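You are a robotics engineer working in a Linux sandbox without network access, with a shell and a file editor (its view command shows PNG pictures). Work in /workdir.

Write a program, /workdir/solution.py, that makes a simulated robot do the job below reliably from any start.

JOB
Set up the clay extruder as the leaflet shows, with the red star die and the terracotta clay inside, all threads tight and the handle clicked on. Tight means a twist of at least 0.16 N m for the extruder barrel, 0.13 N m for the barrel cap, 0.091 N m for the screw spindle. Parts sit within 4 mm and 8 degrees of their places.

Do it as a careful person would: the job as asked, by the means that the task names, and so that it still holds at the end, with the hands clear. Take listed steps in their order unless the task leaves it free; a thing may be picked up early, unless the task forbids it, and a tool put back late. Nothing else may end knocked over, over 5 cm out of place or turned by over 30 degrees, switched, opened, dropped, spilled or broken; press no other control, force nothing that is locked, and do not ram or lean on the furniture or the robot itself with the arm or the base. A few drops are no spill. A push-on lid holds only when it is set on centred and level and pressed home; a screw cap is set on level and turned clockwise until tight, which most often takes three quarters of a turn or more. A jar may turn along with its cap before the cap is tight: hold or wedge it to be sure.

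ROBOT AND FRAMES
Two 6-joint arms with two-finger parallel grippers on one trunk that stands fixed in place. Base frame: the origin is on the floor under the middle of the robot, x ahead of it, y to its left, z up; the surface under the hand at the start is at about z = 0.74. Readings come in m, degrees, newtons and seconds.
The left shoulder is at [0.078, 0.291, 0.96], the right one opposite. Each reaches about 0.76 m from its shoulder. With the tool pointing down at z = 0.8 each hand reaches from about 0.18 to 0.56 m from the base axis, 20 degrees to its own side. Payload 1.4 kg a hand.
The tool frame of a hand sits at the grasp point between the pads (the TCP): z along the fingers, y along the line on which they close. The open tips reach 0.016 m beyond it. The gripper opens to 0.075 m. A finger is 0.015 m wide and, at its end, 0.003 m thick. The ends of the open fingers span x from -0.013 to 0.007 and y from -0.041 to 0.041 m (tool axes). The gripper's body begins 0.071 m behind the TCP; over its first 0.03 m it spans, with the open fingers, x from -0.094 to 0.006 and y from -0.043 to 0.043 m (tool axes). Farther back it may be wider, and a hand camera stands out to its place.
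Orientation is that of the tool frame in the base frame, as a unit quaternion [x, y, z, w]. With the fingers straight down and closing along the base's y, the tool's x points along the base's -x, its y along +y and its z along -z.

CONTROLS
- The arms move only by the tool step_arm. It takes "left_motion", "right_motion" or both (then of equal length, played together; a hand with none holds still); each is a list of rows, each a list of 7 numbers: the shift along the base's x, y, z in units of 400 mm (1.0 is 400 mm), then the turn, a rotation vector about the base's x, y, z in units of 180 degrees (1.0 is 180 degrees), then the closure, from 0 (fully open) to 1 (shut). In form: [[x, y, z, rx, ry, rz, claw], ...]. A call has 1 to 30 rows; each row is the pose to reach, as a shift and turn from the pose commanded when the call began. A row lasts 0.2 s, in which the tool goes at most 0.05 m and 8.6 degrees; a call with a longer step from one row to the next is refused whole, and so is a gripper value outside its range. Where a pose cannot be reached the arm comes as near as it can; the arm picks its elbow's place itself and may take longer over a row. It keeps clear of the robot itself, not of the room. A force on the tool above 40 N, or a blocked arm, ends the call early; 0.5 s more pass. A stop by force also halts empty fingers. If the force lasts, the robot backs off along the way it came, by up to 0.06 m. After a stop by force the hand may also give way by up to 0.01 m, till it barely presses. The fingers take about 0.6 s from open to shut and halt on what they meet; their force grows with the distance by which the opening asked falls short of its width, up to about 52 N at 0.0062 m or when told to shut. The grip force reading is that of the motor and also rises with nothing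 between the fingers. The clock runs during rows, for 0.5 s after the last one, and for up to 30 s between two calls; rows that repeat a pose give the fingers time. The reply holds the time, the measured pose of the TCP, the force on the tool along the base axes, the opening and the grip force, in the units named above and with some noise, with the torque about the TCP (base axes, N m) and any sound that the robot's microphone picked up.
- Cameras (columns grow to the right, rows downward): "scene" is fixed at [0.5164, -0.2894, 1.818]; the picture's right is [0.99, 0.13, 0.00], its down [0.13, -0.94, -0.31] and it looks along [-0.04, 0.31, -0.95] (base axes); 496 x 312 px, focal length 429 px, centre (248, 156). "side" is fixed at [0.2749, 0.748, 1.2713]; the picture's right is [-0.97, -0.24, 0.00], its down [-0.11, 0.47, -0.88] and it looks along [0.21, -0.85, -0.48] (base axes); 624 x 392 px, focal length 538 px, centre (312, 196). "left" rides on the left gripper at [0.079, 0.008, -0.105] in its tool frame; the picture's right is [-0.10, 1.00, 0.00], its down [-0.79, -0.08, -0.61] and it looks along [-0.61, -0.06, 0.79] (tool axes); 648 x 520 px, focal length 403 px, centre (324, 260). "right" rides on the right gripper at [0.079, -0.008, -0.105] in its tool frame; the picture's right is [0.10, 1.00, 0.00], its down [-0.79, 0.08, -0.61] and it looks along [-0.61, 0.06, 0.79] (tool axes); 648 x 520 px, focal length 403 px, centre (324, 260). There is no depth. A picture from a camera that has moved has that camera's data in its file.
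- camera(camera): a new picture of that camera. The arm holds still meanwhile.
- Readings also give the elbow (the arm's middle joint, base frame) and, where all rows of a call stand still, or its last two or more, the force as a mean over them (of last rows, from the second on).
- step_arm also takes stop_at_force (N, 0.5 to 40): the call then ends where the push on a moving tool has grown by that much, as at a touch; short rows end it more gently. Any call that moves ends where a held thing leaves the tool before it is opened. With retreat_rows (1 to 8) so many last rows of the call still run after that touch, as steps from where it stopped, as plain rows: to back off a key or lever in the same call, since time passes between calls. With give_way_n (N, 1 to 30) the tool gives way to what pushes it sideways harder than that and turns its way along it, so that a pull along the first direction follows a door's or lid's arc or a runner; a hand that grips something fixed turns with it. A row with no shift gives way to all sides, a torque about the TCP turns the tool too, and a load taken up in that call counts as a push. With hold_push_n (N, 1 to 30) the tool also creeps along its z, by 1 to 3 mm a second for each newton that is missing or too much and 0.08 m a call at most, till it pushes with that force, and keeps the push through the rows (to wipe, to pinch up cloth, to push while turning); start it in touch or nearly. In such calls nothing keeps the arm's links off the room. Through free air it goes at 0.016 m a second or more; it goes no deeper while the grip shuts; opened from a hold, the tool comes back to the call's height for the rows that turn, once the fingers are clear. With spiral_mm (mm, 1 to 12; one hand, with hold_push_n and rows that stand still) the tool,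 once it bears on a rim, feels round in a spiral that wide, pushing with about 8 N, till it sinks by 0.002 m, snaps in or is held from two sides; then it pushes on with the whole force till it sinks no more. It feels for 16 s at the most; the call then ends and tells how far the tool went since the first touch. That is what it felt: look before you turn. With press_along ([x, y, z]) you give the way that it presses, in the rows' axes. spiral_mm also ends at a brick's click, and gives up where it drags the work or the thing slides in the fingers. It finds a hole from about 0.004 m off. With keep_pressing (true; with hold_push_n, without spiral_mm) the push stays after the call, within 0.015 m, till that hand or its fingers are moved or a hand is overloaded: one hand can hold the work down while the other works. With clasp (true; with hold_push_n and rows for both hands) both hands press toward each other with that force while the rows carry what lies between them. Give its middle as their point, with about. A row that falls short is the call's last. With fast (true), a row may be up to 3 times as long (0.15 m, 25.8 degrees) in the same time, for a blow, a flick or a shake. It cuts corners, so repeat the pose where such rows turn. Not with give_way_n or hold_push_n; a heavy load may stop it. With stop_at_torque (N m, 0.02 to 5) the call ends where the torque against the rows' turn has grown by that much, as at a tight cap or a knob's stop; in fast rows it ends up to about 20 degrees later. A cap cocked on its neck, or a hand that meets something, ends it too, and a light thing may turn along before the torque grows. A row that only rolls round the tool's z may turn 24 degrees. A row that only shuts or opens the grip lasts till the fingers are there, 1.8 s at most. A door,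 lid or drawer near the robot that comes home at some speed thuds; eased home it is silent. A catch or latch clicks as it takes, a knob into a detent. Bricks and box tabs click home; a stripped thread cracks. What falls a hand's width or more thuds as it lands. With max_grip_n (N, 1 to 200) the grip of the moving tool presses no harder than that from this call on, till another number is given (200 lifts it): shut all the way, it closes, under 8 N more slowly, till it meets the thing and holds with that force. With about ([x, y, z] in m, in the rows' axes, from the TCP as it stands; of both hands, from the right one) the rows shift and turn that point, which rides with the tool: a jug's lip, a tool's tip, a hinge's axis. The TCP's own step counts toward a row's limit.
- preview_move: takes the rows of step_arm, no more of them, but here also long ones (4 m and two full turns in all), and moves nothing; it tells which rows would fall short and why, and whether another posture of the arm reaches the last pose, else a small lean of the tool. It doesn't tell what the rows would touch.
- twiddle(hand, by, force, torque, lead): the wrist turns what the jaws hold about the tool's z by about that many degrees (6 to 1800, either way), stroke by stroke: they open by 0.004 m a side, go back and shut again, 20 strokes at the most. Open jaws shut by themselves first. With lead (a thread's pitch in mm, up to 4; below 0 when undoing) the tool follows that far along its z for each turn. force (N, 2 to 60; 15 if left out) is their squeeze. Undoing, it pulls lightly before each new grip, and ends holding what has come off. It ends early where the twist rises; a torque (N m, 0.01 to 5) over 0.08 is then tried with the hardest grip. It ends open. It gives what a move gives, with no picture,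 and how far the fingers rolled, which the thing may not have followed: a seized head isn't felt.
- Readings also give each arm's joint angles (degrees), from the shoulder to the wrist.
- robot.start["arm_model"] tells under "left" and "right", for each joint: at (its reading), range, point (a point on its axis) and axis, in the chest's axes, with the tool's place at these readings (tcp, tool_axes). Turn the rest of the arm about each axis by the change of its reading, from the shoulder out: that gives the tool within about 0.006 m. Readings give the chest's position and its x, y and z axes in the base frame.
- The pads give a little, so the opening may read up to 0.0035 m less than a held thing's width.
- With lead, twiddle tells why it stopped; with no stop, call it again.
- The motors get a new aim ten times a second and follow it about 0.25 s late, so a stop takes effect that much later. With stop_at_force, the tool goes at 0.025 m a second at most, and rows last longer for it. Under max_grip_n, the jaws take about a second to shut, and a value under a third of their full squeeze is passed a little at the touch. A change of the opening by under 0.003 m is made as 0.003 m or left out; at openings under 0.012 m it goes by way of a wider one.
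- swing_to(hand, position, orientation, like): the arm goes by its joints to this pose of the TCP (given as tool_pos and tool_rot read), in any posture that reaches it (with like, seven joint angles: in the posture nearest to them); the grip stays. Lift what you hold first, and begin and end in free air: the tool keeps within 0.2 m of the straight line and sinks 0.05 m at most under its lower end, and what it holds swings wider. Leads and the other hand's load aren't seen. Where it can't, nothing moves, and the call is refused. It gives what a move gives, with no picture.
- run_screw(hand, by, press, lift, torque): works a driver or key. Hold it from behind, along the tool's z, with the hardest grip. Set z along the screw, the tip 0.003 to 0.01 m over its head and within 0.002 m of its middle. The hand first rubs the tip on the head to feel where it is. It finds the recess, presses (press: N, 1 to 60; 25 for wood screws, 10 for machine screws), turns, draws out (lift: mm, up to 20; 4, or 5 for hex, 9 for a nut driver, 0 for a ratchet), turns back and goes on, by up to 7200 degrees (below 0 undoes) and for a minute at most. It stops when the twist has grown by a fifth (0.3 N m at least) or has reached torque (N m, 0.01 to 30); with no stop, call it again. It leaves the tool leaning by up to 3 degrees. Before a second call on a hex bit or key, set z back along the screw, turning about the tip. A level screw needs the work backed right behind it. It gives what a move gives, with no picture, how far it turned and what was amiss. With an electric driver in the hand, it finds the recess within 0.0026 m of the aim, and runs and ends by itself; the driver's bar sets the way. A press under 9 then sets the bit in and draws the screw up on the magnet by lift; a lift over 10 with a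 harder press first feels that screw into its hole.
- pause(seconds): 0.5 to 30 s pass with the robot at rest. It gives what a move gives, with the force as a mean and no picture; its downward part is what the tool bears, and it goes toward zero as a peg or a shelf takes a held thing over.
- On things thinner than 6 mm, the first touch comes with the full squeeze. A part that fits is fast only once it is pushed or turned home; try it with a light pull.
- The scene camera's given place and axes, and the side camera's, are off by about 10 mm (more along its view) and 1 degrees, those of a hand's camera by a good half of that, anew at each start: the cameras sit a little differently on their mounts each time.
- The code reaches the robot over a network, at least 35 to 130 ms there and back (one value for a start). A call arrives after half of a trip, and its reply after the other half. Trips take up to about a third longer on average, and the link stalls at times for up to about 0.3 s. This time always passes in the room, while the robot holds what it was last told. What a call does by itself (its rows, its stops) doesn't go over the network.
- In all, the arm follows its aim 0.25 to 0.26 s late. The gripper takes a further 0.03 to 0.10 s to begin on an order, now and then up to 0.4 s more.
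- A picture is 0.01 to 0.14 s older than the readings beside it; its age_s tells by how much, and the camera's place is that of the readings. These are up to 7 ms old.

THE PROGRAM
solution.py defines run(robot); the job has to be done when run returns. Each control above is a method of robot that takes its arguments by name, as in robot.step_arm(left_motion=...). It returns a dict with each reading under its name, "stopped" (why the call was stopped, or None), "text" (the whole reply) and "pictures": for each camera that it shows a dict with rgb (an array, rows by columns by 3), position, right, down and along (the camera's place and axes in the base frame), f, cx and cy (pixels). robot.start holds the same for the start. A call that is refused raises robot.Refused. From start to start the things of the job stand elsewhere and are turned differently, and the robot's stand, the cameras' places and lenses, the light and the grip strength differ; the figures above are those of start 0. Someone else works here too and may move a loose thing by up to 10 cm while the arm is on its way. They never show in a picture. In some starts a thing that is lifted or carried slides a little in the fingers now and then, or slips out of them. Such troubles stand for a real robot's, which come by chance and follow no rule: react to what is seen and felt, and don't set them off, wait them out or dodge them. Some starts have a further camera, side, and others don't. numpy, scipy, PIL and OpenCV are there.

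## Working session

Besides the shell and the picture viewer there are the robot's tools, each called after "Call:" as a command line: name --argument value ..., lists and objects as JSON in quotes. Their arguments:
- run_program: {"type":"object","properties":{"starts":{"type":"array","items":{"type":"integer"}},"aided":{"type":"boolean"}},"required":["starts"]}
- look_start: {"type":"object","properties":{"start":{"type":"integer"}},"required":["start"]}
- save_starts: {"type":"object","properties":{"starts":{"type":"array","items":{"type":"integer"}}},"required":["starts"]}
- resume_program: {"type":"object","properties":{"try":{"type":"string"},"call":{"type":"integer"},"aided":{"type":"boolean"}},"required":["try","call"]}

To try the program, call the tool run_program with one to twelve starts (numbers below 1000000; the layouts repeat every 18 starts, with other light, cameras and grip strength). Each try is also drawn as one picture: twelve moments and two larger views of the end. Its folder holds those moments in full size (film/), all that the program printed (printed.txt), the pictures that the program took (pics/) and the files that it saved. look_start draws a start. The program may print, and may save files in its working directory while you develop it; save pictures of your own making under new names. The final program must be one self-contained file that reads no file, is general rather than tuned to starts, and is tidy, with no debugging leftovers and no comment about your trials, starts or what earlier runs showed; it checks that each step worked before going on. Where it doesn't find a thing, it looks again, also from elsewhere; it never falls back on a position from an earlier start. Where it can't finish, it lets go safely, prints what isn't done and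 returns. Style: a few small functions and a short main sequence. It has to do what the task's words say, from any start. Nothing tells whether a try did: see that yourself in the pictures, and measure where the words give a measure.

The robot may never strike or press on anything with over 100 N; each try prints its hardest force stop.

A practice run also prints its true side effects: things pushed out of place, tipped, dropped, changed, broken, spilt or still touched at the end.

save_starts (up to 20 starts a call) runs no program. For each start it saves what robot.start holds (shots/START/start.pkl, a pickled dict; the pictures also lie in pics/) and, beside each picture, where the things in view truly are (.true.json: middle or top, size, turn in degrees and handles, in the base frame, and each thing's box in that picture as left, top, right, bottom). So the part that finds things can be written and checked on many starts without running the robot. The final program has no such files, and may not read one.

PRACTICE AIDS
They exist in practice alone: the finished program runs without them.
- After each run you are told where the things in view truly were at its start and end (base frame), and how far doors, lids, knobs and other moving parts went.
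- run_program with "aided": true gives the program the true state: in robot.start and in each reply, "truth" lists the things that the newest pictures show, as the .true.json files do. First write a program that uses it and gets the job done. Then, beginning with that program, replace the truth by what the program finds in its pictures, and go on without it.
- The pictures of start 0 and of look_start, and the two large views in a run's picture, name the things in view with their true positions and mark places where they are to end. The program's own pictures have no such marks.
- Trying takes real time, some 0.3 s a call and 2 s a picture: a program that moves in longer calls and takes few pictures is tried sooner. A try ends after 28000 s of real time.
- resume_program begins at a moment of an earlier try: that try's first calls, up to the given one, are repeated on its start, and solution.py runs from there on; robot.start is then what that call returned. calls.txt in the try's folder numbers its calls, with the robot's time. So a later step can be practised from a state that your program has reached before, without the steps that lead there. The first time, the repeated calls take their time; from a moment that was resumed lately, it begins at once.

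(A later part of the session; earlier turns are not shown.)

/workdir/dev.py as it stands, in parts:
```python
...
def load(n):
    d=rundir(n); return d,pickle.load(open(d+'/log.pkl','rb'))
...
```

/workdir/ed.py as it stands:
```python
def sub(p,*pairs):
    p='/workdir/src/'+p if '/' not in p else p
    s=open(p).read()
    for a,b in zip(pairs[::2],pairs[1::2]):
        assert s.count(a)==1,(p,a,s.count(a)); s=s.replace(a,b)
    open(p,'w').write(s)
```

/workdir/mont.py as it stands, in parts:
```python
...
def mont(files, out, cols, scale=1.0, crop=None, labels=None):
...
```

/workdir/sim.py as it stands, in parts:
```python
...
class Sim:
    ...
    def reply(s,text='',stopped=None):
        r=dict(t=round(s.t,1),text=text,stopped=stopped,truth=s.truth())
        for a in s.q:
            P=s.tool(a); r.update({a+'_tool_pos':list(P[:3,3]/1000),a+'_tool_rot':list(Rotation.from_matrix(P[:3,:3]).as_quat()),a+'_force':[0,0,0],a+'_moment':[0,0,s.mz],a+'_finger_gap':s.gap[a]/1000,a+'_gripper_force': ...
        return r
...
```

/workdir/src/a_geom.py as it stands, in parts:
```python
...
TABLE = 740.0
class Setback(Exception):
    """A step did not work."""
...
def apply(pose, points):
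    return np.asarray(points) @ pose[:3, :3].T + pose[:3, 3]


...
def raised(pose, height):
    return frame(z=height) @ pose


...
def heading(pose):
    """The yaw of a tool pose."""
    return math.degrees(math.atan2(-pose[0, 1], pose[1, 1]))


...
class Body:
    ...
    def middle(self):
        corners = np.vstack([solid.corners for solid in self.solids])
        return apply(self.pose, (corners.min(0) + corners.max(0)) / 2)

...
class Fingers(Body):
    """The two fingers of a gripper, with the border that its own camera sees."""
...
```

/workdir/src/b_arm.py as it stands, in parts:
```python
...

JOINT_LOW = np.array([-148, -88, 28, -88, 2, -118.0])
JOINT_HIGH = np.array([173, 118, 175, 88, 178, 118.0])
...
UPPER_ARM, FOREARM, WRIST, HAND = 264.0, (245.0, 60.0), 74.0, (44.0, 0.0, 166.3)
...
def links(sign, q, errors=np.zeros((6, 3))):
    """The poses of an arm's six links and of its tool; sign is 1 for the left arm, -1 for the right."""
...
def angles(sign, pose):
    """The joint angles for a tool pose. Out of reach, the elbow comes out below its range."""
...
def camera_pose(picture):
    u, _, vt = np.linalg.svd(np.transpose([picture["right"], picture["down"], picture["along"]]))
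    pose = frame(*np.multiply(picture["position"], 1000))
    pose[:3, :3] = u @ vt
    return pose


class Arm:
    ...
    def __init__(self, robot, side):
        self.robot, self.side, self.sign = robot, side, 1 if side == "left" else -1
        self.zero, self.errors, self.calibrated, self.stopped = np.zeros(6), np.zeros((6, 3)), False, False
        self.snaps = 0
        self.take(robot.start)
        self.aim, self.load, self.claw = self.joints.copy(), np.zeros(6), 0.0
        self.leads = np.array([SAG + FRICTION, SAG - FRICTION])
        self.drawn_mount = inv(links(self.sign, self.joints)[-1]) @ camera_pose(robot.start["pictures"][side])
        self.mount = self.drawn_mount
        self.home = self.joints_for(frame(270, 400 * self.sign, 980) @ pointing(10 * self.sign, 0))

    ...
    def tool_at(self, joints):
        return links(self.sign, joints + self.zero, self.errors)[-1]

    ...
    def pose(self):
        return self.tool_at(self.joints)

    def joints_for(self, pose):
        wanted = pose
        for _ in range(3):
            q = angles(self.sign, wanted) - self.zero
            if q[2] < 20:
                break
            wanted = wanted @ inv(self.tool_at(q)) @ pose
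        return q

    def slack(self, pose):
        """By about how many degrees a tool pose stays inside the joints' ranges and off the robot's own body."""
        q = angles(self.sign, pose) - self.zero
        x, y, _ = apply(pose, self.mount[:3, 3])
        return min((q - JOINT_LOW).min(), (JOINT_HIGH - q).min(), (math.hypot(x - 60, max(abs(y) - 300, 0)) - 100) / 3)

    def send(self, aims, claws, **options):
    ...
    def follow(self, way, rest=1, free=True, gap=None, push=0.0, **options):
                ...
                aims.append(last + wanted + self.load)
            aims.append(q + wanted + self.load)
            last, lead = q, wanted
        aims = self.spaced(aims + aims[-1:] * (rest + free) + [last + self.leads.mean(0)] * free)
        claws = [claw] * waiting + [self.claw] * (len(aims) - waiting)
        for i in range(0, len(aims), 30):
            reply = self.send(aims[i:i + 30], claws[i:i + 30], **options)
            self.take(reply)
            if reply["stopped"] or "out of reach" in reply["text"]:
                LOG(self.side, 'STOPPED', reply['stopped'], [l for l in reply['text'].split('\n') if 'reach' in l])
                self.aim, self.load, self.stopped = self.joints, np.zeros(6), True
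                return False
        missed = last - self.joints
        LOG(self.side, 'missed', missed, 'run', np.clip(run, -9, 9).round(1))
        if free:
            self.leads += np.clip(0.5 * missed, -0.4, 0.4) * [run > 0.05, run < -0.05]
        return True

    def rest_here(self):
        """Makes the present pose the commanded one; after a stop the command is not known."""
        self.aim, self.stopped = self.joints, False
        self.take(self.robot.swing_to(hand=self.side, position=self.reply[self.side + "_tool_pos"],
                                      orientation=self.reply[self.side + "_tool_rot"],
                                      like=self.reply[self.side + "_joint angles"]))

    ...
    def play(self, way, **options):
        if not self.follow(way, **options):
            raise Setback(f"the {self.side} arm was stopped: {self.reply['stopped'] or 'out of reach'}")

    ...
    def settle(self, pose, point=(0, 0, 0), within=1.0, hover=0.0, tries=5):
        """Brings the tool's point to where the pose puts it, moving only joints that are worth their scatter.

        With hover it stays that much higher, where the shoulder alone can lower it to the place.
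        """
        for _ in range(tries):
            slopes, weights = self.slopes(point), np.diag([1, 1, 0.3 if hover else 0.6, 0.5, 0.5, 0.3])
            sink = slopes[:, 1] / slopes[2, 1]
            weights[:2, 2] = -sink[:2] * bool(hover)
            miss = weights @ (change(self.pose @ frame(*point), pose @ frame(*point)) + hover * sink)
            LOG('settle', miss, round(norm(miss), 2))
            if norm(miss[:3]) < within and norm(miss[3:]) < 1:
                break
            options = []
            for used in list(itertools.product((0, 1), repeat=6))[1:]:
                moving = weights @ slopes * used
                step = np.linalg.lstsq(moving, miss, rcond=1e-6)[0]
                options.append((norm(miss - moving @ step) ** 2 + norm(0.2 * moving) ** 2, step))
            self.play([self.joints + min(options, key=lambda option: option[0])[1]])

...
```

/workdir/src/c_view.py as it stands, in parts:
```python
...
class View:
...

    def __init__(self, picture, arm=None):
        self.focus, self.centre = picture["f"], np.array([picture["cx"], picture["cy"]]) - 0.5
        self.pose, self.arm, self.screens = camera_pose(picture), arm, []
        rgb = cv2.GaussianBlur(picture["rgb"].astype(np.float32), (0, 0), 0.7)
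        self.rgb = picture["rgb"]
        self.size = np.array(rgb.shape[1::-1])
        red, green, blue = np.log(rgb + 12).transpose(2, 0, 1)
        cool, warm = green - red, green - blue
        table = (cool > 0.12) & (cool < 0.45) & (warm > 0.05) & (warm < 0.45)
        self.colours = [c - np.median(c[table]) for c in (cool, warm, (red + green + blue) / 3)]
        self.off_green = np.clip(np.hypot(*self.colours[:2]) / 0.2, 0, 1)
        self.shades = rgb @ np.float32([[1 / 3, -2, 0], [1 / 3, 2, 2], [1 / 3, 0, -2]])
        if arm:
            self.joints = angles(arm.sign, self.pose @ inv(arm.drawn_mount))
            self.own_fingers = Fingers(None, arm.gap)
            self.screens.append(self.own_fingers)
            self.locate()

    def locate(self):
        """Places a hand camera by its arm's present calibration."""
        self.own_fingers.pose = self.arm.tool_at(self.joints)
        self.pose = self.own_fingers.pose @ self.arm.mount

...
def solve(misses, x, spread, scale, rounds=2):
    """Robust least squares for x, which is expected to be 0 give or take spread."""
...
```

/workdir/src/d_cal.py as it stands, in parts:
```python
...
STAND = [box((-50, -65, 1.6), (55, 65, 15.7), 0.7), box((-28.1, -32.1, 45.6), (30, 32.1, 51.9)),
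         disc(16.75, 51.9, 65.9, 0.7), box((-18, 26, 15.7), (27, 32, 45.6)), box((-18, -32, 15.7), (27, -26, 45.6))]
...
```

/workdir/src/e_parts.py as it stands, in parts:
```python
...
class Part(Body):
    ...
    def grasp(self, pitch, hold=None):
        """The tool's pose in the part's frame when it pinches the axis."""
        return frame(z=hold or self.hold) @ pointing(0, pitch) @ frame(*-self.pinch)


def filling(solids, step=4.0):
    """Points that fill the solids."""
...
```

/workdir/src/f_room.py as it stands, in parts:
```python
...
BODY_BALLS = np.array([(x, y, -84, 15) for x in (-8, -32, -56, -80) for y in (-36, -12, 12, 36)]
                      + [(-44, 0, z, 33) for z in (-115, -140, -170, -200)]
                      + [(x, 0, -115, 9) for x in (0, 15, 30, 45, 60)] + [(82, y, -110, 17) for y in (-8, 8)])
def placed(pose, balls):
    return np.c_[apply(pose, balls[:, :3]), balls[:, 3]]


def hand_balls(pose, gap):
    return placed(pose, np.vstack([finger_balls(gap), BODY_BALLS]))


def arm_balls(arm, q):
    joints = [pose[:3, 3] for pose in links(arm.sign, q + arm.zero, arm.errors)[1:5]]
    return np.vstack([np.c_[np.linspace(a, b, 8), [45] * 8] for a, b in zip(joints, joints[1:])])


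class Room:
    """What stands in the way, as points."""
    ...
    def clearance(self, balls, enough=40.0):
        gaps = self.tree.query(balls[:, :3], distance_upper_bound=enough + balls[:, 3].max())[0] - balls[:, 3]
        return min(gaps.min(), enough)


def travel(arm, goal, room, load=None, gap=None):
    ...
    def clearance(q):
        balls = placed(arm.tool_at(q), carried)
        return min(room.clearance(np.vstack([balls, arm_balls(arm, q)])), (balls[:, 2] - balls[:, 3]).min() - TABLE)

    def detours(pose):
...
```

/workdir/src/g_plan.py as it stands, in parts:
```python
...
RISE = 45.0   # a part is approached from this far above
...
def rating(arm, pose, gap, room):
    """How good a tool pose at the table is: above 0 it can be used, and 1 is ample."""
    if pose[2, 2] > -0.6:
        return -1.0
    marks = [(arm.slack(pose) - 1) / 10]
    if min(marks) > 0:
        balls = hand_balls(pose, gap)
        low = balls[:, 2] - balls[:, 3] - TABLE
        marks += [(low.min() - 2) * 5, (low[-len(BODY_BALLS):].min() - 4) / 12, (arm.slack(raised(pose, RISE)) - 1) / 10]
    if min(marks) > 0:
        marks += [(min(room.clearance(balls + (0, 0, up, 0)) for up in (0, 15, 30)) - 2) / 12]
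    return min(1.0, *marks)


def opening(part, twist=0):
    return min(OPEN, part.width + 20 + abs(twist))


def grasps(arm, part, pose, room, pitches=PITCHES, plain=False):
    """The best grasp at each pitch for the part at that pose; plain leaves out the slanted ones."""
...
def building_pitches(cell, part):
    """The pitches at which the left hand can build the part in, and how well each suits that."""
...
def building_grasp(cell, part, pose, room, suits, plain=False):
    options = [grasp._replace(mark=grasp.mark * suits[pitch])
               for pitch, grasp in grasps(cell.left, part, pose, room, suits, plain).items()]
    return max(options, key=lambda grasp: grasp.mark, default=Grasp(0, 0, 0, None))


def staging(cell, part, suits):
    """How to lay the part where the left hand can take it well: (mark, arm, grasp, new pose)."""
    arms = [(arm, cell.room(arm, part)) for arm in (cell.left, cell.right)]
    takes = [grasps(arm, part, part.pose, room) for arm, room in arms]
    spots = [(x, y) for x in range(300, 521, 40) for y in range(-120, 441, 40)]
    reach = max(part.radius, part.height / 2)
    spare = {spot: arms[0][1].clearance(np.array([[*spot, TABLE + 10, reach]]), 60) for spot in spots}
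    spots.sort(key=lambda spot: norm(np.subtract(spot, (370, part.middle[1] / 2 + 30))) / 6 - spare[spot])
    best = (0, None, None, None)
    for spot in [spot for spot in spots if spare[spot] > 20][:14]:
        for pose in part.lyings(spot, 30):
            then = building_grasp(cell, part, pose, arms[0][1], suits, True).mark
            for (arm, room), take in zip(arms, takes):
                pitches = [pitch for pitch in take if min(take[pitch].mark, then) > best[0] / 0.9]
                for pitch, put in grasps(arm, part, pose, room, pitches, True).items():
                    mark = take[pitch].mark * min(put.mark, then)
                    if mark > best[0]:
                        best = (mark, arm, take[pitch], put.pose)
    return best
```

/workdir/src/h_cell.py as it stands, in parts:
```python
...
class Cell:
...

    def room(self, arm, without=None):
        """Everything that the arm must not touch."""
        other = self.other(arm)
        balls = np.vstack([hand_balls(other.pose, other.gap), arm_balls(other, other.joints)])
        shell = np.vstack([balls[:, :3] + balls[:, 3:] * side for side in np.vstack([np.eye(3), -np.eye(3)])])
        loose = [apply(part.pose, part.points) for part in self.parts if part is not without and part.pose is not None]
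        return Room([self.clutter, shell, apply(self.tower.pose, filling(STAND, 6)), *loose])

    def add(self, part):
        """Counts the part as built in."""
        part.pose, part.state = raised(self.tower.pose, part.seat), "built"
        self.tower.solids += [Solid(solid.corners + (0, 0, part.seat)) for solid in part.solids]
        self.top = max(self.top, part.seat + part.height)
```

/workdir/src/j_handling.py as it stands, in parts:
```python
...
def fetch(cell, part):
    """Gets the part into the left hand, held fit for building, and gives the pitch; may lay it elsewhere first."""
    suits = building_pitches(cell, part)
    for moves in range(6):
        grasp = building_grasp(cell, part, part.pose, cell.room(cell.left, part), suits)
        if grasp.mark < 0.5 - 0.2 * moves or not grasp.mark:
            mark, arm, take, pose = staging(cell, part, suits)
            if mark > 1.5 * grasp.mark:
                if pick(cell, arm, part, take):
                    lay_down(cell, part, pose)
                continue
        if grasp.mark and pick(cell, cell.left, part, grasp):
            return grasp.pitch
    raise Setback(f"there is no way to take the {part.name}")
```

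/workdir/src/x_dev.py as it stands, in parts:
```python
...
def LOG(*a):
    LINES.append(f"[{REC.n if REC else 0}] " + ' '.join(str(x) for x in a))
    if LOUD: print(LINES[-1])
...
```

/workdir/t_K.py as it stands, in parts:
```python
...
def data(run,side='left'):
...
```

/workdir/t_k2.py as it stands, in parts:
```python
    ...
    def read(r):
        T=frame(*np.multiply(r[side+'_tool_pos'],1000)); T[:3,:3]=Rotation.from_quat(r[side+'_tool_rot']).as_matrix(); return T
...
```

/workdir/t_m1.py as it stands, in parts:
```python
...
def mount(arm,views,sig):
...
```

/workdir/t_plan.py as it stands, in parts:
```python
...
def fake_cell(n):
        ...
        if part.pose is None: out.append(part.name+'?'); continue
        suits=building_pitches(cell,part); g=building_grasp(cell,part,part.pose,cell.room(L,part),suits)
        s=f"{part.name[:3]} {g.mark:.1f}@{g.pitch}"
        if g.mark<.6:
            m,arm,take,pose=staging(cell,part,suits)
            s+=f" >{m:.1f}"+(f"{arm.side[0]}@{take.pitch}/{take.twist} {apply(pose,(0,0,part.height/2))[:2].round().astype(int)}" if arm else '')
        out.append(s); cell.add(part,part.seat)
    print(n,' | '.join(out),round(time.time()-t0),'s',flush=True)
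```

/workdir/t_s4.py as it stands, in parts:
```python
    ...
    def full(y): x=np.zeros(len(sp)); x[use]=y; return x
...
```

```bash
cd /workdir && cat > p1.py <<'E'
from ed import sub
sub('b_arm.py',
"JOINT_LOW = np.array([-148, -88, 28, -88, 2, -118.0])","JOINT_LOW = np.array([-148, -88, 30, -88, 2, -118.0])",
'''        self.snaps = 0
''','''        self.snaps, self.green = 0, np.zeros(3)
''',
'''    def slack(self, pose):
        """By about how many degrees a tool pose stays inside the joints' ranges and off the robot's own body."""
        q = angles(self.sign, pose) - self.zero
        x, y, _ = apply(pose, self.mount[:3, 3])
        return min((q - JOINT_LOW).min(), (JOINT_HIGH - q).min(), (math.hypot(x - 60, max(abs(y) - 300, 0)) - 100) / 3)
''','''    def off_trunk(self, pose):
        """How far the hand's camera stays from the robot's own body."""
        x, y, _ = apply(pose, self.mount[:3, 3])
        return math.hypot(x - 60, max(abs(y) - 300, 0)) - 105

    def slack(self, pose):
        """By about how many degrees a tool pose stays inside the joints' ranges; a stretched elbow counts half."""
        q = angles(self.sign, pose) - self.zero
        q = self.joints_for(pose) if 25 < q[2] < 60 else q
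        return min(*(q - JOINT_LOW) * [1, 1, 0.5, 1, 1, 1], *(JOINT_HIGH - q), self.off_trunk(pose) / 3)
''',
'''            if reply["stopped"] or "out of reach" in reply["text"]:
                LOG(self.side, 'STOPPED', reply['stopped'], [l for l in reply['text'].split('\\n') if 'reach' in l])
                self.aim, self.load, self.stopped = self.joints, np.zeros(6), True
                return False
''','''            if self.hindrance():
                LOG(self.side, 'STOPPED', self.hindrance())
                self.aim, self.load, self.stopped = self.joints, np.zeros(6), True
                return False
''',
'''        if free:
            self.leads +=''','''        if free and abs(missed).max() < 2.5:
            self.leads +=''',
'''    def rest_here(self):''','''    def hindrance(self):
        """What the last reply tells of a stop, a pose out of reach or an arm that touched something."""
        notes = [note for note in self.reply["text"].split("\\n") if "out of reach" in note or "leant on" in note]
        return self.reply["stopped"] or "; ".join(notes)

    def rest_here(self):''',
'''raise Setback(f"the {self.side} arm was stopped: {self.reply['stopped'] or 'out of reach'}")''','''raise Setback(self.hindrance())''',
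'''                step = np.linalg.lstsq(moving, miss, rcond=1e-6)[0]
''','''                step = np.linalg.solve(moving.T @ moving + 0.01 * np.eye(6), moving.T @ miss)
                step /= max(1, abs(step).max() / 4)
''')
sub('c_view.py',
'''    def __init__(self, picture, arm=None):''','''    def __init__(self, picture, arm):''',
'''        self.pose, self.arm, self.screens = camera_pose(picture), arm, []
''','''        self.arm, self.joints = arm, angles(arm.sign, camera_pose(picture) @ inv(arm.drawn_mount))
        self.own_fingers = Fingers(None, arm.gap)
        self.screens = [self.own_fingers]
        self.locate()
''',
'''        cool, warm = green - red, green - blue
''','''        cool, warm, light = green - red, green - blue, (red + green + blue) / 3
''',
'''        self.colours = [c - np.median(c[table]) for c in (cool, warm, (red + green + blue) / 3)]
''','''        if table.mean() > 0.15:
            arm.green = np.float32([np.median(c[table]) for c in (cool, warm, light)])
        self.colours = [c - green for c, green in zip((cool, warm, light), arm.green)]
''',
'''        if arm:
            self.joints = angles(arm.sign, self.pose @ inv(arm.drawn_mount))
            self.own_fingers = Fingers(None, arm.gap)
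            self.screens.append(self.own_fingers)
            self.locate()
''','')
sub('b_arm.py',"self.snaps, self.green = 0, np.zeros(3)","self.snaps, self.green = 0, np.float32([0.3, 0.2, 4.4])")
sub('f_room.py',
'''    joints = [pose[:3, 3] for pose in links(arm.sign, q + arm.zero, arm.errors)[1:5]]
    return np.vstack([np.c_[np.linspace(a, b, 8), [45] * 8] for a, b in zip(joints, joints[1:])])
''','''    """Balls along the arm from the shoulder to the wrist, and over the motor that stands out there."""
    poses = links(arm.sign, q + arm.zero, arm.errors)
    joints = [pose[:3, 3] for pose in poses[1:5]] + [apply(poses[3], (WRIST, 0, 55))]
    return np.vstack([np.c_[np.linspace(a, b, 8), [45] * 8] for a, b in zip(joints, joints[1:])])
''',
'''        balls = placed(arm.tool_at(q), carried)
        return min(room.clearance(np.vstack([balls, arm_balls(arm, q)])), (balls[:, 2] - balls[:, 3]).min() - TABLE)
''','''        pose = arm.tool_at(q)
        balls = np.vstack([placed(pose, carried), arm_balls(arm, q)])
        return min(room.clearance(balls), (balls[:, 2] - balls[:, 3]).min() - TABLE, 2 * arm.off_trunk(pose) + 20)
''')
sub('g_plan.py',
'''        marks += [(min(room.clearance(balls + (0, 0, up, 0)) for up in (0, 15, 30)) - 2) / 12]
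''','''        marks += [(min(room.clearance(balls + (0, 0, up, 0)) for up in (0, 15, 30)) - 2) / 12]
    if min(marks) > 0:
        marks += [(room.clearance(arm_balls(arm, arm.joints_for(pose))) - 5) / 20]
''',
'''    arms = [(arm, cell.room(arm, part)) for arm in (cell.left, cell.right)]
    takes = [grasps(arm, part, part.pose, room) for arm, room in arms]
    spots = [(x, y) for x in range(300, 521, 40)''','''    takes = {arm: grasps(arm, part, part.pose, room) for arm in (cell.left, cell.right)}
    spots = [(x, y) for x in range(320, 541, 40)''',
"def staging(cell, part, suits):","def staging(cell, part, room, suits):",
"spare = {spot: arms[0][1].clearance(","spare = {spot: room.clearance(",
"building_grasp(cell, part, pose, arms[0][1], suits, True).mark\n            for (arm, room), take in zip(arms, takes):","building_grasp(cell, part, pose, room, suits, True).mark\n            for arm, take in takes.items():")
sub('h_cell.py',
'''    def room(self, arm, without=None):
        """Everything that the arm must not touch."""
        other = self.other(arm)
        balls = np.vstack([hand_balls(other.pose, other.gap), arm_balls(other, other.joints)])
        shell = np.vstack([balls[:, :3] + balls[:, 3:] * side for side in np.vstack([np.eye(3), -np.eye(3)])])
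        loose = [apply(part.pose, part.points) for part in self.parts if part is not without and part.pose is not None]
        return Room([self.clutter, shell, apply(self.tower.pose, filling(STAND, 6)), *loose])
''','''    def room(self, arm=None, without=None):
        """Everything on the table but one part and, if an arm is named, the other arm."""
        clouds = [apply(part.pose, part.points) for part in self.parts if part is not without and part.pose is not None]
        if arm:
            other = self.other(arm)
            balls = np.vstack([hand_balls(other.pose, other.gap), arm_balls(other, other.joints)])
            clouds += [balls[:, :3] + balls[:, 3:] * side for side in np.vstack([np.eye(3), -np.eye(3)])]
        return Room([self.clutter, apply(self.tower.pose, filling(STAND, 6)), *clouds])
''')
sub('j_handling.py',
'''        grasp = building_grasp(cell, part, part.pose, cell.room(cell.left, part), suits)
''','''        grasp = building_grasp(cell, part, part.pose, room, suits)
''',"    suits = building_pitches(cell, part)\n","    suits, room = building_pitches(cell, part), cell.room(without=part)\n",
"staging(cell, part, suits)","staging(cell, part, room, suits)")
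E
python3 p1.py && sed -i 's/cell.room(L,part),suits)/cell.room(None,part),suits)/; s/staging(cell,part,suits)/staging(cell,part,cell.room(None,part),suits)/; s/cell.add(part,part.seat)/cell.add(part)/' t_plan.py && head -12 e2.py | cut -c1-200; cat /tmp/bash_jobs.1000/cb3877e97dcf/stdout; ls shots | tr '\n' ' '
```

```text
NAMES=dict(die='star die',barrel='extruder barrel',clay='terracotta clay roll',piston='brass piston',cap='barrel cap',spindle='screw spindle',handle='tee handle')
def centre(name): return np.array(TRUTH(name)['centre'])*1000
def true_pose(part):
    t=TRUTH(NAMES[part.name])
    tilt={'barrel':frame(ry=95),'spindle':frame(ry=-90)}.get(part.name,np.eye(4)) if t['tilt']>45 else np.eye(4)
    return frame(*centre(t['name']))@frame(rz=t['yaw'])@tilt@frame(z=-part.height/2)
def setup(robot):
    cell=Cell(robot); L,R=cell.left,cell.right
    c=centre('extruder stand'); cell.tower.pose=frame(c[0]-2.5,c[1],TABLE)
    for a in (L,R):
        assert fit_mount(View(robot.start['pictures'][a.side],a))
        a.home=a.joints_for(frame(270,400*a.sign,980)@pointing(10*a.sign,0))
0 1 10 11 12 13 14 15 16 17 18 19 2 20 21 22 23 24 25 27 28 29 3 30 31 32 33 34 35 4 44 5 6 7 8 9 
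```

```bash
cd /workdir && sleep 120; cat /tmp/bash_jobs.1000/cb3877e97dcf/stdout; ls runs/027*/cases.pkl; (OMP_NUM_THREADS=1 python3 t_plan.py 0 1 2 3 4 5 6 7 8 > /tmp/a.txt 2>&1 & OMP_NUM_THREADS=1 python3 t_plan.py 9 10 11 12 13 14 15 16 17 > /tmp/b.txt 2>&1; wait); cat /tmp/a.txt /tmp/b.txt
```

```text
runs/027_start108/cases.pkl
runs/027_start109/cases.pkl
runs/027_start110/cases.pkl
runs/027_start111/cases.pkl
0 die 1.0@25 | bar 0.0@0 >0.9l@-75/0 [320 280] | cla 1.0@30 | pis 1.0@50 | cap 0.0@0 >1.0r@40/0 [360 -80] | spi 0.0@0 >0.9r@105/0 [360 -40] | han 1.0@35 36 s
1 die 1.0@45 | bar 0.3@60 >0.9l@-90/0 [360 200] | cla 1.0@45 | pis 1.0@35 | cap 1.0@40 | spi 0.0@0 >0.2r@135/-20 [360 -80] | han 0.6@40 >0.9l@-15/0 [360  40] 30 s
2 die 1.0@25 | bar 0.0@0 >0.6l@130/-20 [320 200] | cla 1.0@25 | pis 0.7@50 | cap 0.0@0 >0.5r@45/0 [360   0] | spi 0.6@90 >0.5l@90/0 [320 120] | han 1.0@25 27 s
3 die 1.0@25 | bar 0.0@50 >0.9l@-90/0 [320 120] | cla 1.0@35 | pis 0.0@0 >1.0r@45/0 [360  40] | cap 1.0@45 | spi 0.5@90 >0.9l@-90/0 [360 200] | han 0.9@25 32 s
4 die 1.0@25 | bar 0.7@90 | cla 1.0@35 | pis 1.0@25 | cap 1.0@35 | spi 0.0@0 >0.1r@-60/35 [360   0] | han 0.6@45 >1.0r@15/0 [360 -40] 28 s
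5 die 1.0@25 | bar 0.0@75 >0.3l@-90/0 [320 320] | cla 1.0@25 | pis 1.0@25 | cap 1.0@25 | spi 0.9@60 | han 1.0@45 15 s
6 die 1.0@25 | bar 0.3@90 >0.4l@120/0 [320  40] | cla 1.0@50 | pis 0.0@50 >0.3r@50/0 [360  40] | cap 1.0@25 | spi 0.8@90 | han 1.0@30 26 s
7 die 1.0@25 | bar 0.9@60 | cla 0.5@50 >0.5l@50/0 [360  80] | pis 1.0@25 | cap 1.0@35 | spi 0.0@0 >0.9l@-45/0 [360 120] | han 0.0@0 >1.0r@45/0 [360   0] 35 s
8 die 1.0@30 | bar 0.9@60 | cla 1.0@25 | pis 1.0@25 | cap 1.0@25 | spi 0.0@0 >0.7l@120/0 [360 120] | han 1.0@35 21 s
9 die 1.0@25 | bar 0.0@0 >0.9l@130/0 [360 200] | cla 1.0@30 | pis 1.0@45 | cap 1.0@30 | spi 0.0@0 >0.1l@135/35 [360 120] | han 1.0@35 36 s
10 die 1.0@25 | bar 0.0@0 >0.9l@130/0 [360 280] | cla 1.0@45 | pis 1.0@25 | cap 0.1@45 >0.4r@45/0 [400   0] | spi 0.9@50 | han 1.0@25 20 s
11 die 1.0@25 | bar 0.0@0 >0.8l@120/0 [320 320] | cla 1.0@25 | pis 1.0@25 | cap 1.0@25 | spi 0.3@50 >0.9l@-75/0 [360 120] | han 1.0@45 27 s
12 die 1.0@25 | bar 0.7@90 | cla 1.0@25 | pis 1.0@25 | cap 1.0@25 | spi 0.0@0 >0.3l@135/35 [360 120] | han 0.4@50 >0.4l@50/20 [360   0] 22 s
13 die 1.0@25 | bar 0.9@65 | cla 1.0@40 | pis 1.0@25 | cap 0.0@0 >1.0r@40/0 [360   0] | spi 0.1@75 >0.9l@-60/0 [360   0] | han 0.1@50 >0.1l@50/20 [360  80] 26 s
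14 die 1.0@25 | bar 0.6@90 >0.6l@-90/0 [360 240] | cla 1.0@25 | pis 0.0@0 >1.0r@45/0 [360 -40] | cap 1.0@25 | spi 0.0@0 >0.9r@90/0 [360 -40] | han 1.0@25 36 s
15 die 1.0@25 | bar 0.9@65 | cla 1.0@30 | pis 1.0@30 | cap 1.0@25 | spi 0.1@50 >0.9l@-90/0 [360 200] | han 0.0@0 >0.5r@50/-20 [360   0] 29 s
16 die 1.0@25 | bar 0.9@90 | cla 1.0@25 | pis 0.0@0 >1.0r@35/0 [400 -80] | cap 0.0@0 >1.0r@45/0 [400 -80] | spi 0.5@90 >0.9l@-90/0 [360  40] | han 0.9@35 38 s
17 die 1.0@25 | bar 0.0@0 >0.9l@130/0 [360 400] | cla 1.0@25 | pis 1.0@25 | cap 1.0@25 | spi 0.0@0 >0.5l@-45/-20 [360  80] | han 1.0@35 26 s
```

```bash
cd /workdir && ps aux | grep collect | head -3; cat /tmp/bash_jobs.1000/cb3877e97dcf/stdout; cat > t_why.py <<'E'
from t_plan import *
import t_plan
import matplotlib; 
E
python3 -c "import matplotlib" ; cat > t_why.py <<'E'
import sys
A=sys.argv[1:]; sys.argv=sys.argv[:1]
exec(open('t_plan.py').read().split("if __name__")[0])
def parts_of(arm,pose,gap,room):
    balls=hand_balls(pose,gap); low=balls[:,2]-balls[:,3]-TABLE; q=arm.joints_for(pose)
    return f"tilt {math.degrees(math.acos(-pose[2,2])):.0f} slack {arm.slack(pose):.0f}/{arm.slack(raised(pose,RISE)):.0f} q {q.round()} low {low.min():.1f} body {low[-len(BODY_BALLS):].min():.0f} clear {min(room.clearance(balls+(0,0,u,0)) for u in (0,15,30)):.1f} arm {room.clearance(arm_balls(arm,q)):.0f}"
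ims=[]
for a in A:
    n,name=a.split(':'); cell=fake_cell(int(n))
    for part in cell.parts:
        if part.name==name: break
        cell.add(part)
    room=cell.room(None,part); print(a,part.middle.round(),round(heading(part.pose)))
    im=np.full((700,500,3),255,np.uint8); px=lambda p:(int(350+ (part.middle[1]-p[1])*1-100),int(250+(part.middle[0]-p[0])))
    for p in room.tree.data[::3]: cv2.circle(im,px(p),1,(0,0,int(min(255,(p[2]-740)*3))),-1)
    for p in apply(part.pose,part.points): cv2.circle(im,px(p),1,(255,0,0),-1)
    ims.append(im[100:400,100:400].copy())
    for arm in (cell.left,cell.right):
        G=sorted(grasps(arm,part,part.pose,room).values(),key=lambda g:-g.mark)[:2]
        for g in G: print('  ',arm.side,round(g.mark,2),g.pitch,g.twist,parts_of(arm,g.pose@part.grasp(g.pitch),opening(part,g.twist),room))
mont(ims,'o.png',4,labels=A)
E
OMP_NUM_THREADS=1 python3 t_why.py 1:spindle 2:cap 4:spindle 5:barrel 6:barrel 6:piston 7:clay 9:spindle 10:cap 12:spindle 12:handle 13:handle
```

```text
agent     7493  0.0  0.0   4320  2600 ?        S    16:44   0:00 grep collect
1:spindle [ 680. -121.  753.] -149
   right 0.27 135 -20 tilt 45 slack 6/5 q [17. 76. 43. 17. 95.  5.] low 4.6 body 22 clear 20.8 arm 40
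2:cap [679. -62. 751.] -166
   right 0.49 45 0 tilt 45 slack 7/6 q [21. 75. 44. 16. 88. -2.] low 4.3 body 22 clear 40.0 arm 40
   right 0.45 50 0 tilt 50 slack 13/13 q [20. 71. 56.  3. 87. -2.] low 4.4 body 9 clear 40.0 arm 40
4:spindle [609. -45. 753.] -29
   right 0.07 -60 35 tilt 30 slack 9/7 q [ 28.  70.  47.  35. 101.  20.] low 5.0 body 58 clear 4.7 arm 35
5:barrel [414. 429. 759.] 157
   left 0.32 -90 0 tilt 16 slack 42/41 q [-13.  34. 114.  19.  99. -36.] low 2.3 body 81 clear 7.3 arm 40
   left 0.3 -75 0 tilt 20 slack 43/42 q [-23.  32. 116.  18.  76. -44.] low 8.0 body 82 clear 5.7 arm 40
6:barrel [476. 205. 759.] -35
   left 0.47 120 0 tilt 25 slack 38/37 q [ 12.  39. 106.  12.  80. -21.] low 7.8 body 72 clear 7.7 arm 40
   left 0.45 135 0 tilt 40 slack 46/46 q [  9.  34. 123. -14.  74. -21.] low 7.7 body 37 clear 7.4 arm 40
6:piston [664.  12. 751.] 144
   left 0.05 50 0 tilt 50 slack 8/8 q [ 29.  74.  47.  11. 107.  15.] low 12.6 body 18 clear 2.6 arm 22
   right 0.3 50 0 tilt 50 slack 5/4 q [ 24.  78.  40.  14.  75. -13.] low 12.6 body 18 clear 16.8 arm 40
7:clay [693.  74. 765.] 82
   left 0.47 50 0 tilt 50 slack 7/6 q [ 16.  73.  45.  14.  74. -14.] low 32.3 body 37 clear 23.5 arm 40
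9:spindle [687. 167. 753.] 103
   left 0.09 135 35 tilt 45 slack 5/4 q [  9.  76.  41.  23.  67. -25.] low 4.6 body 22 clear 26.2 arm 40
10:cap [654.  -4. 751.] -69
   left 0.12 45 0 tilt 45 slack 3/2 q [ 25.  79.  37.  20.  80. -10.] low 4.3 body 22 clear 6.8 arm 40
   right 0.45 50 0 tilt 50 slack 13/13 q [26. 71. 56.  3. 86. -3.] low 4.4 body 9 clear 21.2 arm 40
   right 0.45 45 0 tilt 45 slack 6/6 q [26. 76. 43. 16. 86. -4.] low 4.3 body 22 clear 26.1 arm 40
12:spindle [639. 141. 753.] 87
   left 0.29 135 35 tilt 45 slack 14/14 q [ 11.  67.  59.  20.  59. -37.] low 4.6 body 22 clear 16.6 arm 24
   left 0.22 130 35 tilt 40 slack 10/8 q [ 12.  70.  50.  30.  62. -39.] low 4.7 body 34 clear 24.9 arm 27
12:handle [603. -76. 752.] -60
   left 0.44 50 20 tilt 50 slack 14/14 q [34. 69. 58.  3. 85. -4.] low 10.0 body 15 clear 10.8 arm 40
   left 0.36 45 20 tilt 45 slack 8/7 q [34. 74. 46. 16. 86. -4.] low 10.1 body 28 clear 13.3 arm 40
   right 0.29 45 35 tilt 45 slack 16/15 q [ 30.  65.  61.  24. 125.  45.] low 10.1 body 28 clear 28.0 arm 40
   right 0.27 40 35 tilt 40 slack 12/10 q [ 29.  67.  54.  32. 121.  46.] low 10.1 body 40 clear 31.8 arm 40
13:handle [701. 127. 752.] -66
   left 0.14 50 20 tilt 50 slack 4/3 q [ 10.  78.  39.  20.  63. -25.] low 10.0 body 15 clear 19.6 arm 17Traceback (most recent call last):
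  File "<string>", line 1, in <module>
    import matplotlib
ModuleNotFoundError: No module named 'matplotlib'
```

```bash
cd /workdir && cat > t_st.py <<'E'
import pickle,glob,re,numpy as np
rows=[]
for d in sorted(glob.glob('runs/027*')):
    L=pickle.load(open(d+'/log.pkl','rb'))
    for l in open(d+'/lines.txt'):
        m=re.match(r'\[(\d+)\] (left|right) missed \[(.*?)\]',l)
        if m:
            r=L[int(m[1])][2]; q=r[m[2]+'_joint angles']; ms=np.array(m[3].split(),float)
            if q[3]<50: print(d[-3:],m[1],m[2],'elbow',q[3],ms[1:4], L[int(m[1])][2][m[2]+'_tool_pos'])
E
python3 t_st.py | awk '$5<46' | head -70
```

```text
108 17 left elbow 39.1 [ 0.25 -0.42 -0.05] [0.4899, 0.0516, 0.8787]
108 52 right elbow 44.1 [ 0.02  0.99 -0.19] [0.3581, 0.0693, 0.9556]
108 54 right elbow 30.6 [0.27 0.65 0.04] [0.521, -0.0578, 0.9034]
108 228 left elbow 41.4 [-1.19  1.31 -0.25] [0.5077, -0.1465, 0.813]
108 230 left elbow 44.3 [-0.2   0.83 -0.41] [0.5111, -0.1461, 0.7904]
108 231 left elbow 44.7 [ 0.32 -0.23 -0.1 ] [0.5103, -0.1442, 0.7877]
108 236 left elbow 43.2 [-0.43 -0.12 -0.15] [0.5085, -0.1436, 0.8125]
108 258 right elbow 40.6 [ 0.36 -0.69  0.17] [0.6193, -0.2125, 0.801]
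108 260 right elbow 45.8 [ 0.43 -0.76  0.06] [0.6167, -0.2127, 0.7702]
108 267 right elbow 40.0 [-1.38  2.17 -0.7 ] [0.6214, -0.2107, 0.7986]
108 417 left elbow 43.4 [-0.71 -0.35  0.45] [0.5049, 0.0623, 0.9537]
108 719 left elbow 43.2 [-1.23  1.08  0.15] [0.5136, 0.0471, 1.0118]
108 738 left elbow 44.7 [0.3  0.53 0.14] [0.4936, 0.0554, 1.0405]
108 743 left elbow 44.7 [-0.01 -0.07 -0.02] [0.4935, 0.0557, 1.04]
108 744 left elbow 16.7 [ 2.7  -2.58  2.15] [0.4805, 0.0608, 1.0973]
109 44 right elbow 40.7 [-0.04  0.14  0.27] [0.4988, 0.0265, 0.8747]
109 54 right elbow 36.5 [ 0.95 -0.64  0.38] [0.5341, -0.0188, 0.8801]
109 56 right elbow 36.9 [-0.88  0.06 -0.37] [0.5559, -0.1758, 0.9153]
109 239 left elbow 44.4 [ 0.08  1.   -0.71] [0.676, 0.1247, 0.8464]
109 289 right elbow 44.9 [ 0.77 -0.94  0.61] [0.4599, -0.0867, 1.0685]
109 380 right elbow 32.5 [  6.73 -14.38   8.38] [0.6905, -0.1071, 0.8025]
109 382 right elbow 33.3 [  5.6  -12.03   5.91] [0.6897, -0.1161, 0.7668]
109 384 right elbow 36.4 [ 0.39 -0.57  0.16] [0.6825, -0.1138, 0.7546]
109 411 right elbow 18.7 [ 1.65 -4.08  3.83] [0.7013, -0.1094, 0.8026]
109 413 right elbow 18.8 [ 1.63 -4.87  3.55] [0.6812, -0.1213, 0.7966]
109 415 right elbow 17.6 [-1.75  4.2  -2.09] [0.6825, -0.1197, 0.8001]
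109 416 right elbow 37.4 [-0.94 -0.62 -0.5 ] [0.6605, -0.1275, 0.8284]
109 438 right elbow 28.2 [ 0.5  -1.    2.28] [0.6986, -0.1123, 0.8089]
109 440 right elbow 22.8 [-0.04 -1.24  0.16] [0.6931, -0.115, 0.7624]
109 441 right elbow 23.7 [ 0.96 -2.04  1.98] [0.6997, -0.1142, 0.7708]
109 442 right elbow 22.7 [-1.2   1.79 -0.57] [0.6983, -0.1151, 0.7664]
109 443 right elbow 21.2 [-0.23  1.31  1.22] [0.706, -0.1127, 0.7657]
109 444 right elbow 23.3 [ 1.38 -2.34  1.93] [0.7003, -0.1144, 0.7614]
109 445 right elbow 22.8 [-1.43  2.   -1.59] [0.6948, -0.1157, 0.7505]
109 446 right elbow 19.5 [0.07 1.48 0.42] [0.7053, -0.1135, 0.7679]
109 447 right elbow 17.5 [-1.71  5.23 -1.69] [0.705, -0.1133, 0.7688]
109 448 right elbow 17.1 [-0.01 -0.39 -0.63] [0.7016, -0.1146, 0.7646]
109 449 right elbow 16.8 [1.51 0.16 0.87] [0.7041, -0.1131, 0.8213]
110 225 left elbow 36.3 [-0.42  0.15  0.34] [0.7172, 0.1824, 0.8058]
110 227 left elbow 36.4 [-0.23  1.91 -1.22] [0.7198, 0.1739, 0.7854]
110 228 left elbow 37.4 [ 0.14  1.2  -0.74] [0.7197, 0.1743, 0.7839]
110 229 left elbow 38.8 [0.01 0.16 0.09] [0.7176, 0.1742, 0.7774]
110 230 left elbow 39.2 [ 1.41 -0.8   1.54] [0.723, 0.1734, 0.7785]
110 231 left elbow 43.0 [ 0.07 -1.13  0.36] [0.7127, 0.1748, 0.758]
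110 232 left elbow 40.8 [-0.12  1.56 -0.19] [0.7223, 0.1733, 0.7726]
110 233 left elbow 41.0 [-0.13  1.1  -0.06] [0.7209, 0.1739, 0.7696]
110 234 left elbow 42.4 [ 0.14 -0.36 -0.  ] [0.716, 0.1758, 0.7624]
110 235 left elbow 42.4 [-0.03  0.08 -0.05] [0.7161, 0.1759, 0.7625]
110 236 left elbow 34.6 [-1.96  1.83 -1.41] [0.7139, 0.1756, 0.7956]
111 46 right elbow 45.1 [ 0.26 -1.16  0.44] [0.4096, 0.0983, 0.9023]
111 56 right elbow 33.0 [-1.38  1.34 -0.4 ] [0.4824, 0.0417, 0.9005]
111 205 right elbow 37.1 [ 1.92 -2.25  0.77] [0.4339, 0.0001, 1.0595]
111 252 right elbow 44.5 [ 1.34 -2.71  1.54] [0.3861, 0.0338, 0.8162]
111 260 right elbow 43.9 [ 0.91 -1.94  0.6 ] [0.381, 0.0312, 0.8168]
111 269 right elbow 44.6 [ 1.51 -1.3   0.64] [0.3852, 0.0313, 0.8239]
111 607 left elbow 33.6 [0.52 0.03 0.31] [0.4857, 0.1549, 1.0961]
112 54 right elbow 37.5 [ 0.81 -0.69  0.29] [0.449, 0.0599, 0.8769]
112 86 left elbow 43.0 [ 0.28 -0.22 -0.06] [0.5596, 0.2279, 0.8121]
112 95 left elbow 44.6 [-0.11 -0.87  0.51] [0.5569, 0.227, 0.8045]
113 50 right elbow 38.6 [ 0.4  -0.46  0.12] [0.4389, 0.1737, 0.8974]
113 52 right elbow 43.6 [-0.53  0.07 -0.86] [0.3177, 0.0737, 1.0611]
113 54 right elbow 34.7 [-1.41  2.18 -0.81] [0.3481, 0.2394, 0.8911]
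113 69 right elbow 44.2 [0.05 0.52 0.41] [0.4442, 0.1306, 0.9614]
113 83 right elbow 45.8 [ 0.24 -1.01  0.08] [0.4445, 0.1234, 0.9519]
113 250 right elbow 41.0 [ 0.41  0.2  -0.58] [0.3963, 0.1346, 1.0469]
113 265 right elbow 38.8 [-0.15  0.61 -0.71] [0.3995, 0.1347, 1.0465]
113 280 right elbow 37.8 [-1.48  2.53 -1.47] [0.4023, 0.1355, 1.0445]
113 296 right elbow 41.1 [-1.26  0.18  0.14] [0.4018, 0.1341, 1.0354]
113 495 right elbow 29.7 [-1.46  2.59 -1.28] [0.3096, 0.0841, 1.1621]
113 513 right elbow 32.9 [ 0.14 -1.1   0.22] [0.3073, 0.081, 1.159]
```

```bash
cd /workdir && cat /tmp/bash_jobs.1000/cb3877e97dcf/stdout | tail -8; cat > p2.py <<'E'
from ed import sub
sub('b_arm.py',"JOINT_LOW = np.array([-148, -88, 30, -88, 2, -118.0])","JOINT_LOW = np.array([-148, -88, 19, -88, 2, -118.0])",
"a stretched elbow counts half.","a stretched elbow has less.",
"q = self.joints_for(pose) if 25 < q[2] < 60 else q","q = self.joints_for(pose) if q[2] < 60 else q",
"[1, 1, 0.5, 1, 1, 1]","[1, 1, 0.3, 1, 1, 1]",
'''        wanted = pose
        for _ in range(3):
            q = angles(self.sign, wanted) - self.zero
            if q[2] < 20:
                break
            wanted = wanted @ inv(self.tool_at(q)) @ pose
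        return q
''','''        wanted = pose
        for _ in range(3):
            q = angles(self.sign, wanted) - self.zero
            wanted = wanted @ inv(links(self.sign, q + self.zero, self.errors)[-1]) @ links(self.sign, q + self.zero)[-1] @ inv(wanted) @ pose
        return q
''')
E
sed -n '/^def angles/,/^def camera_pose/p' src/b_arm.py | head -3
```

```text
Setback: there is no way to take the spindle
Setback: there is no way to take the spindle
Setback: there is no way to take the spindle
Setback: there is no way to take the spindle
Setback: there is no way to take the spindle
Setback: there is no way to take the spindle
Not built in: spindle, handle
027_start112 42 509
def angles(sign, pose):
    """The joint angles for a tool pose. Out of reach, the elbow comes out below its range."""
    x, y, z = apply(pose, np.negative(HAND)) - (60, 300 * sign, 960)
```

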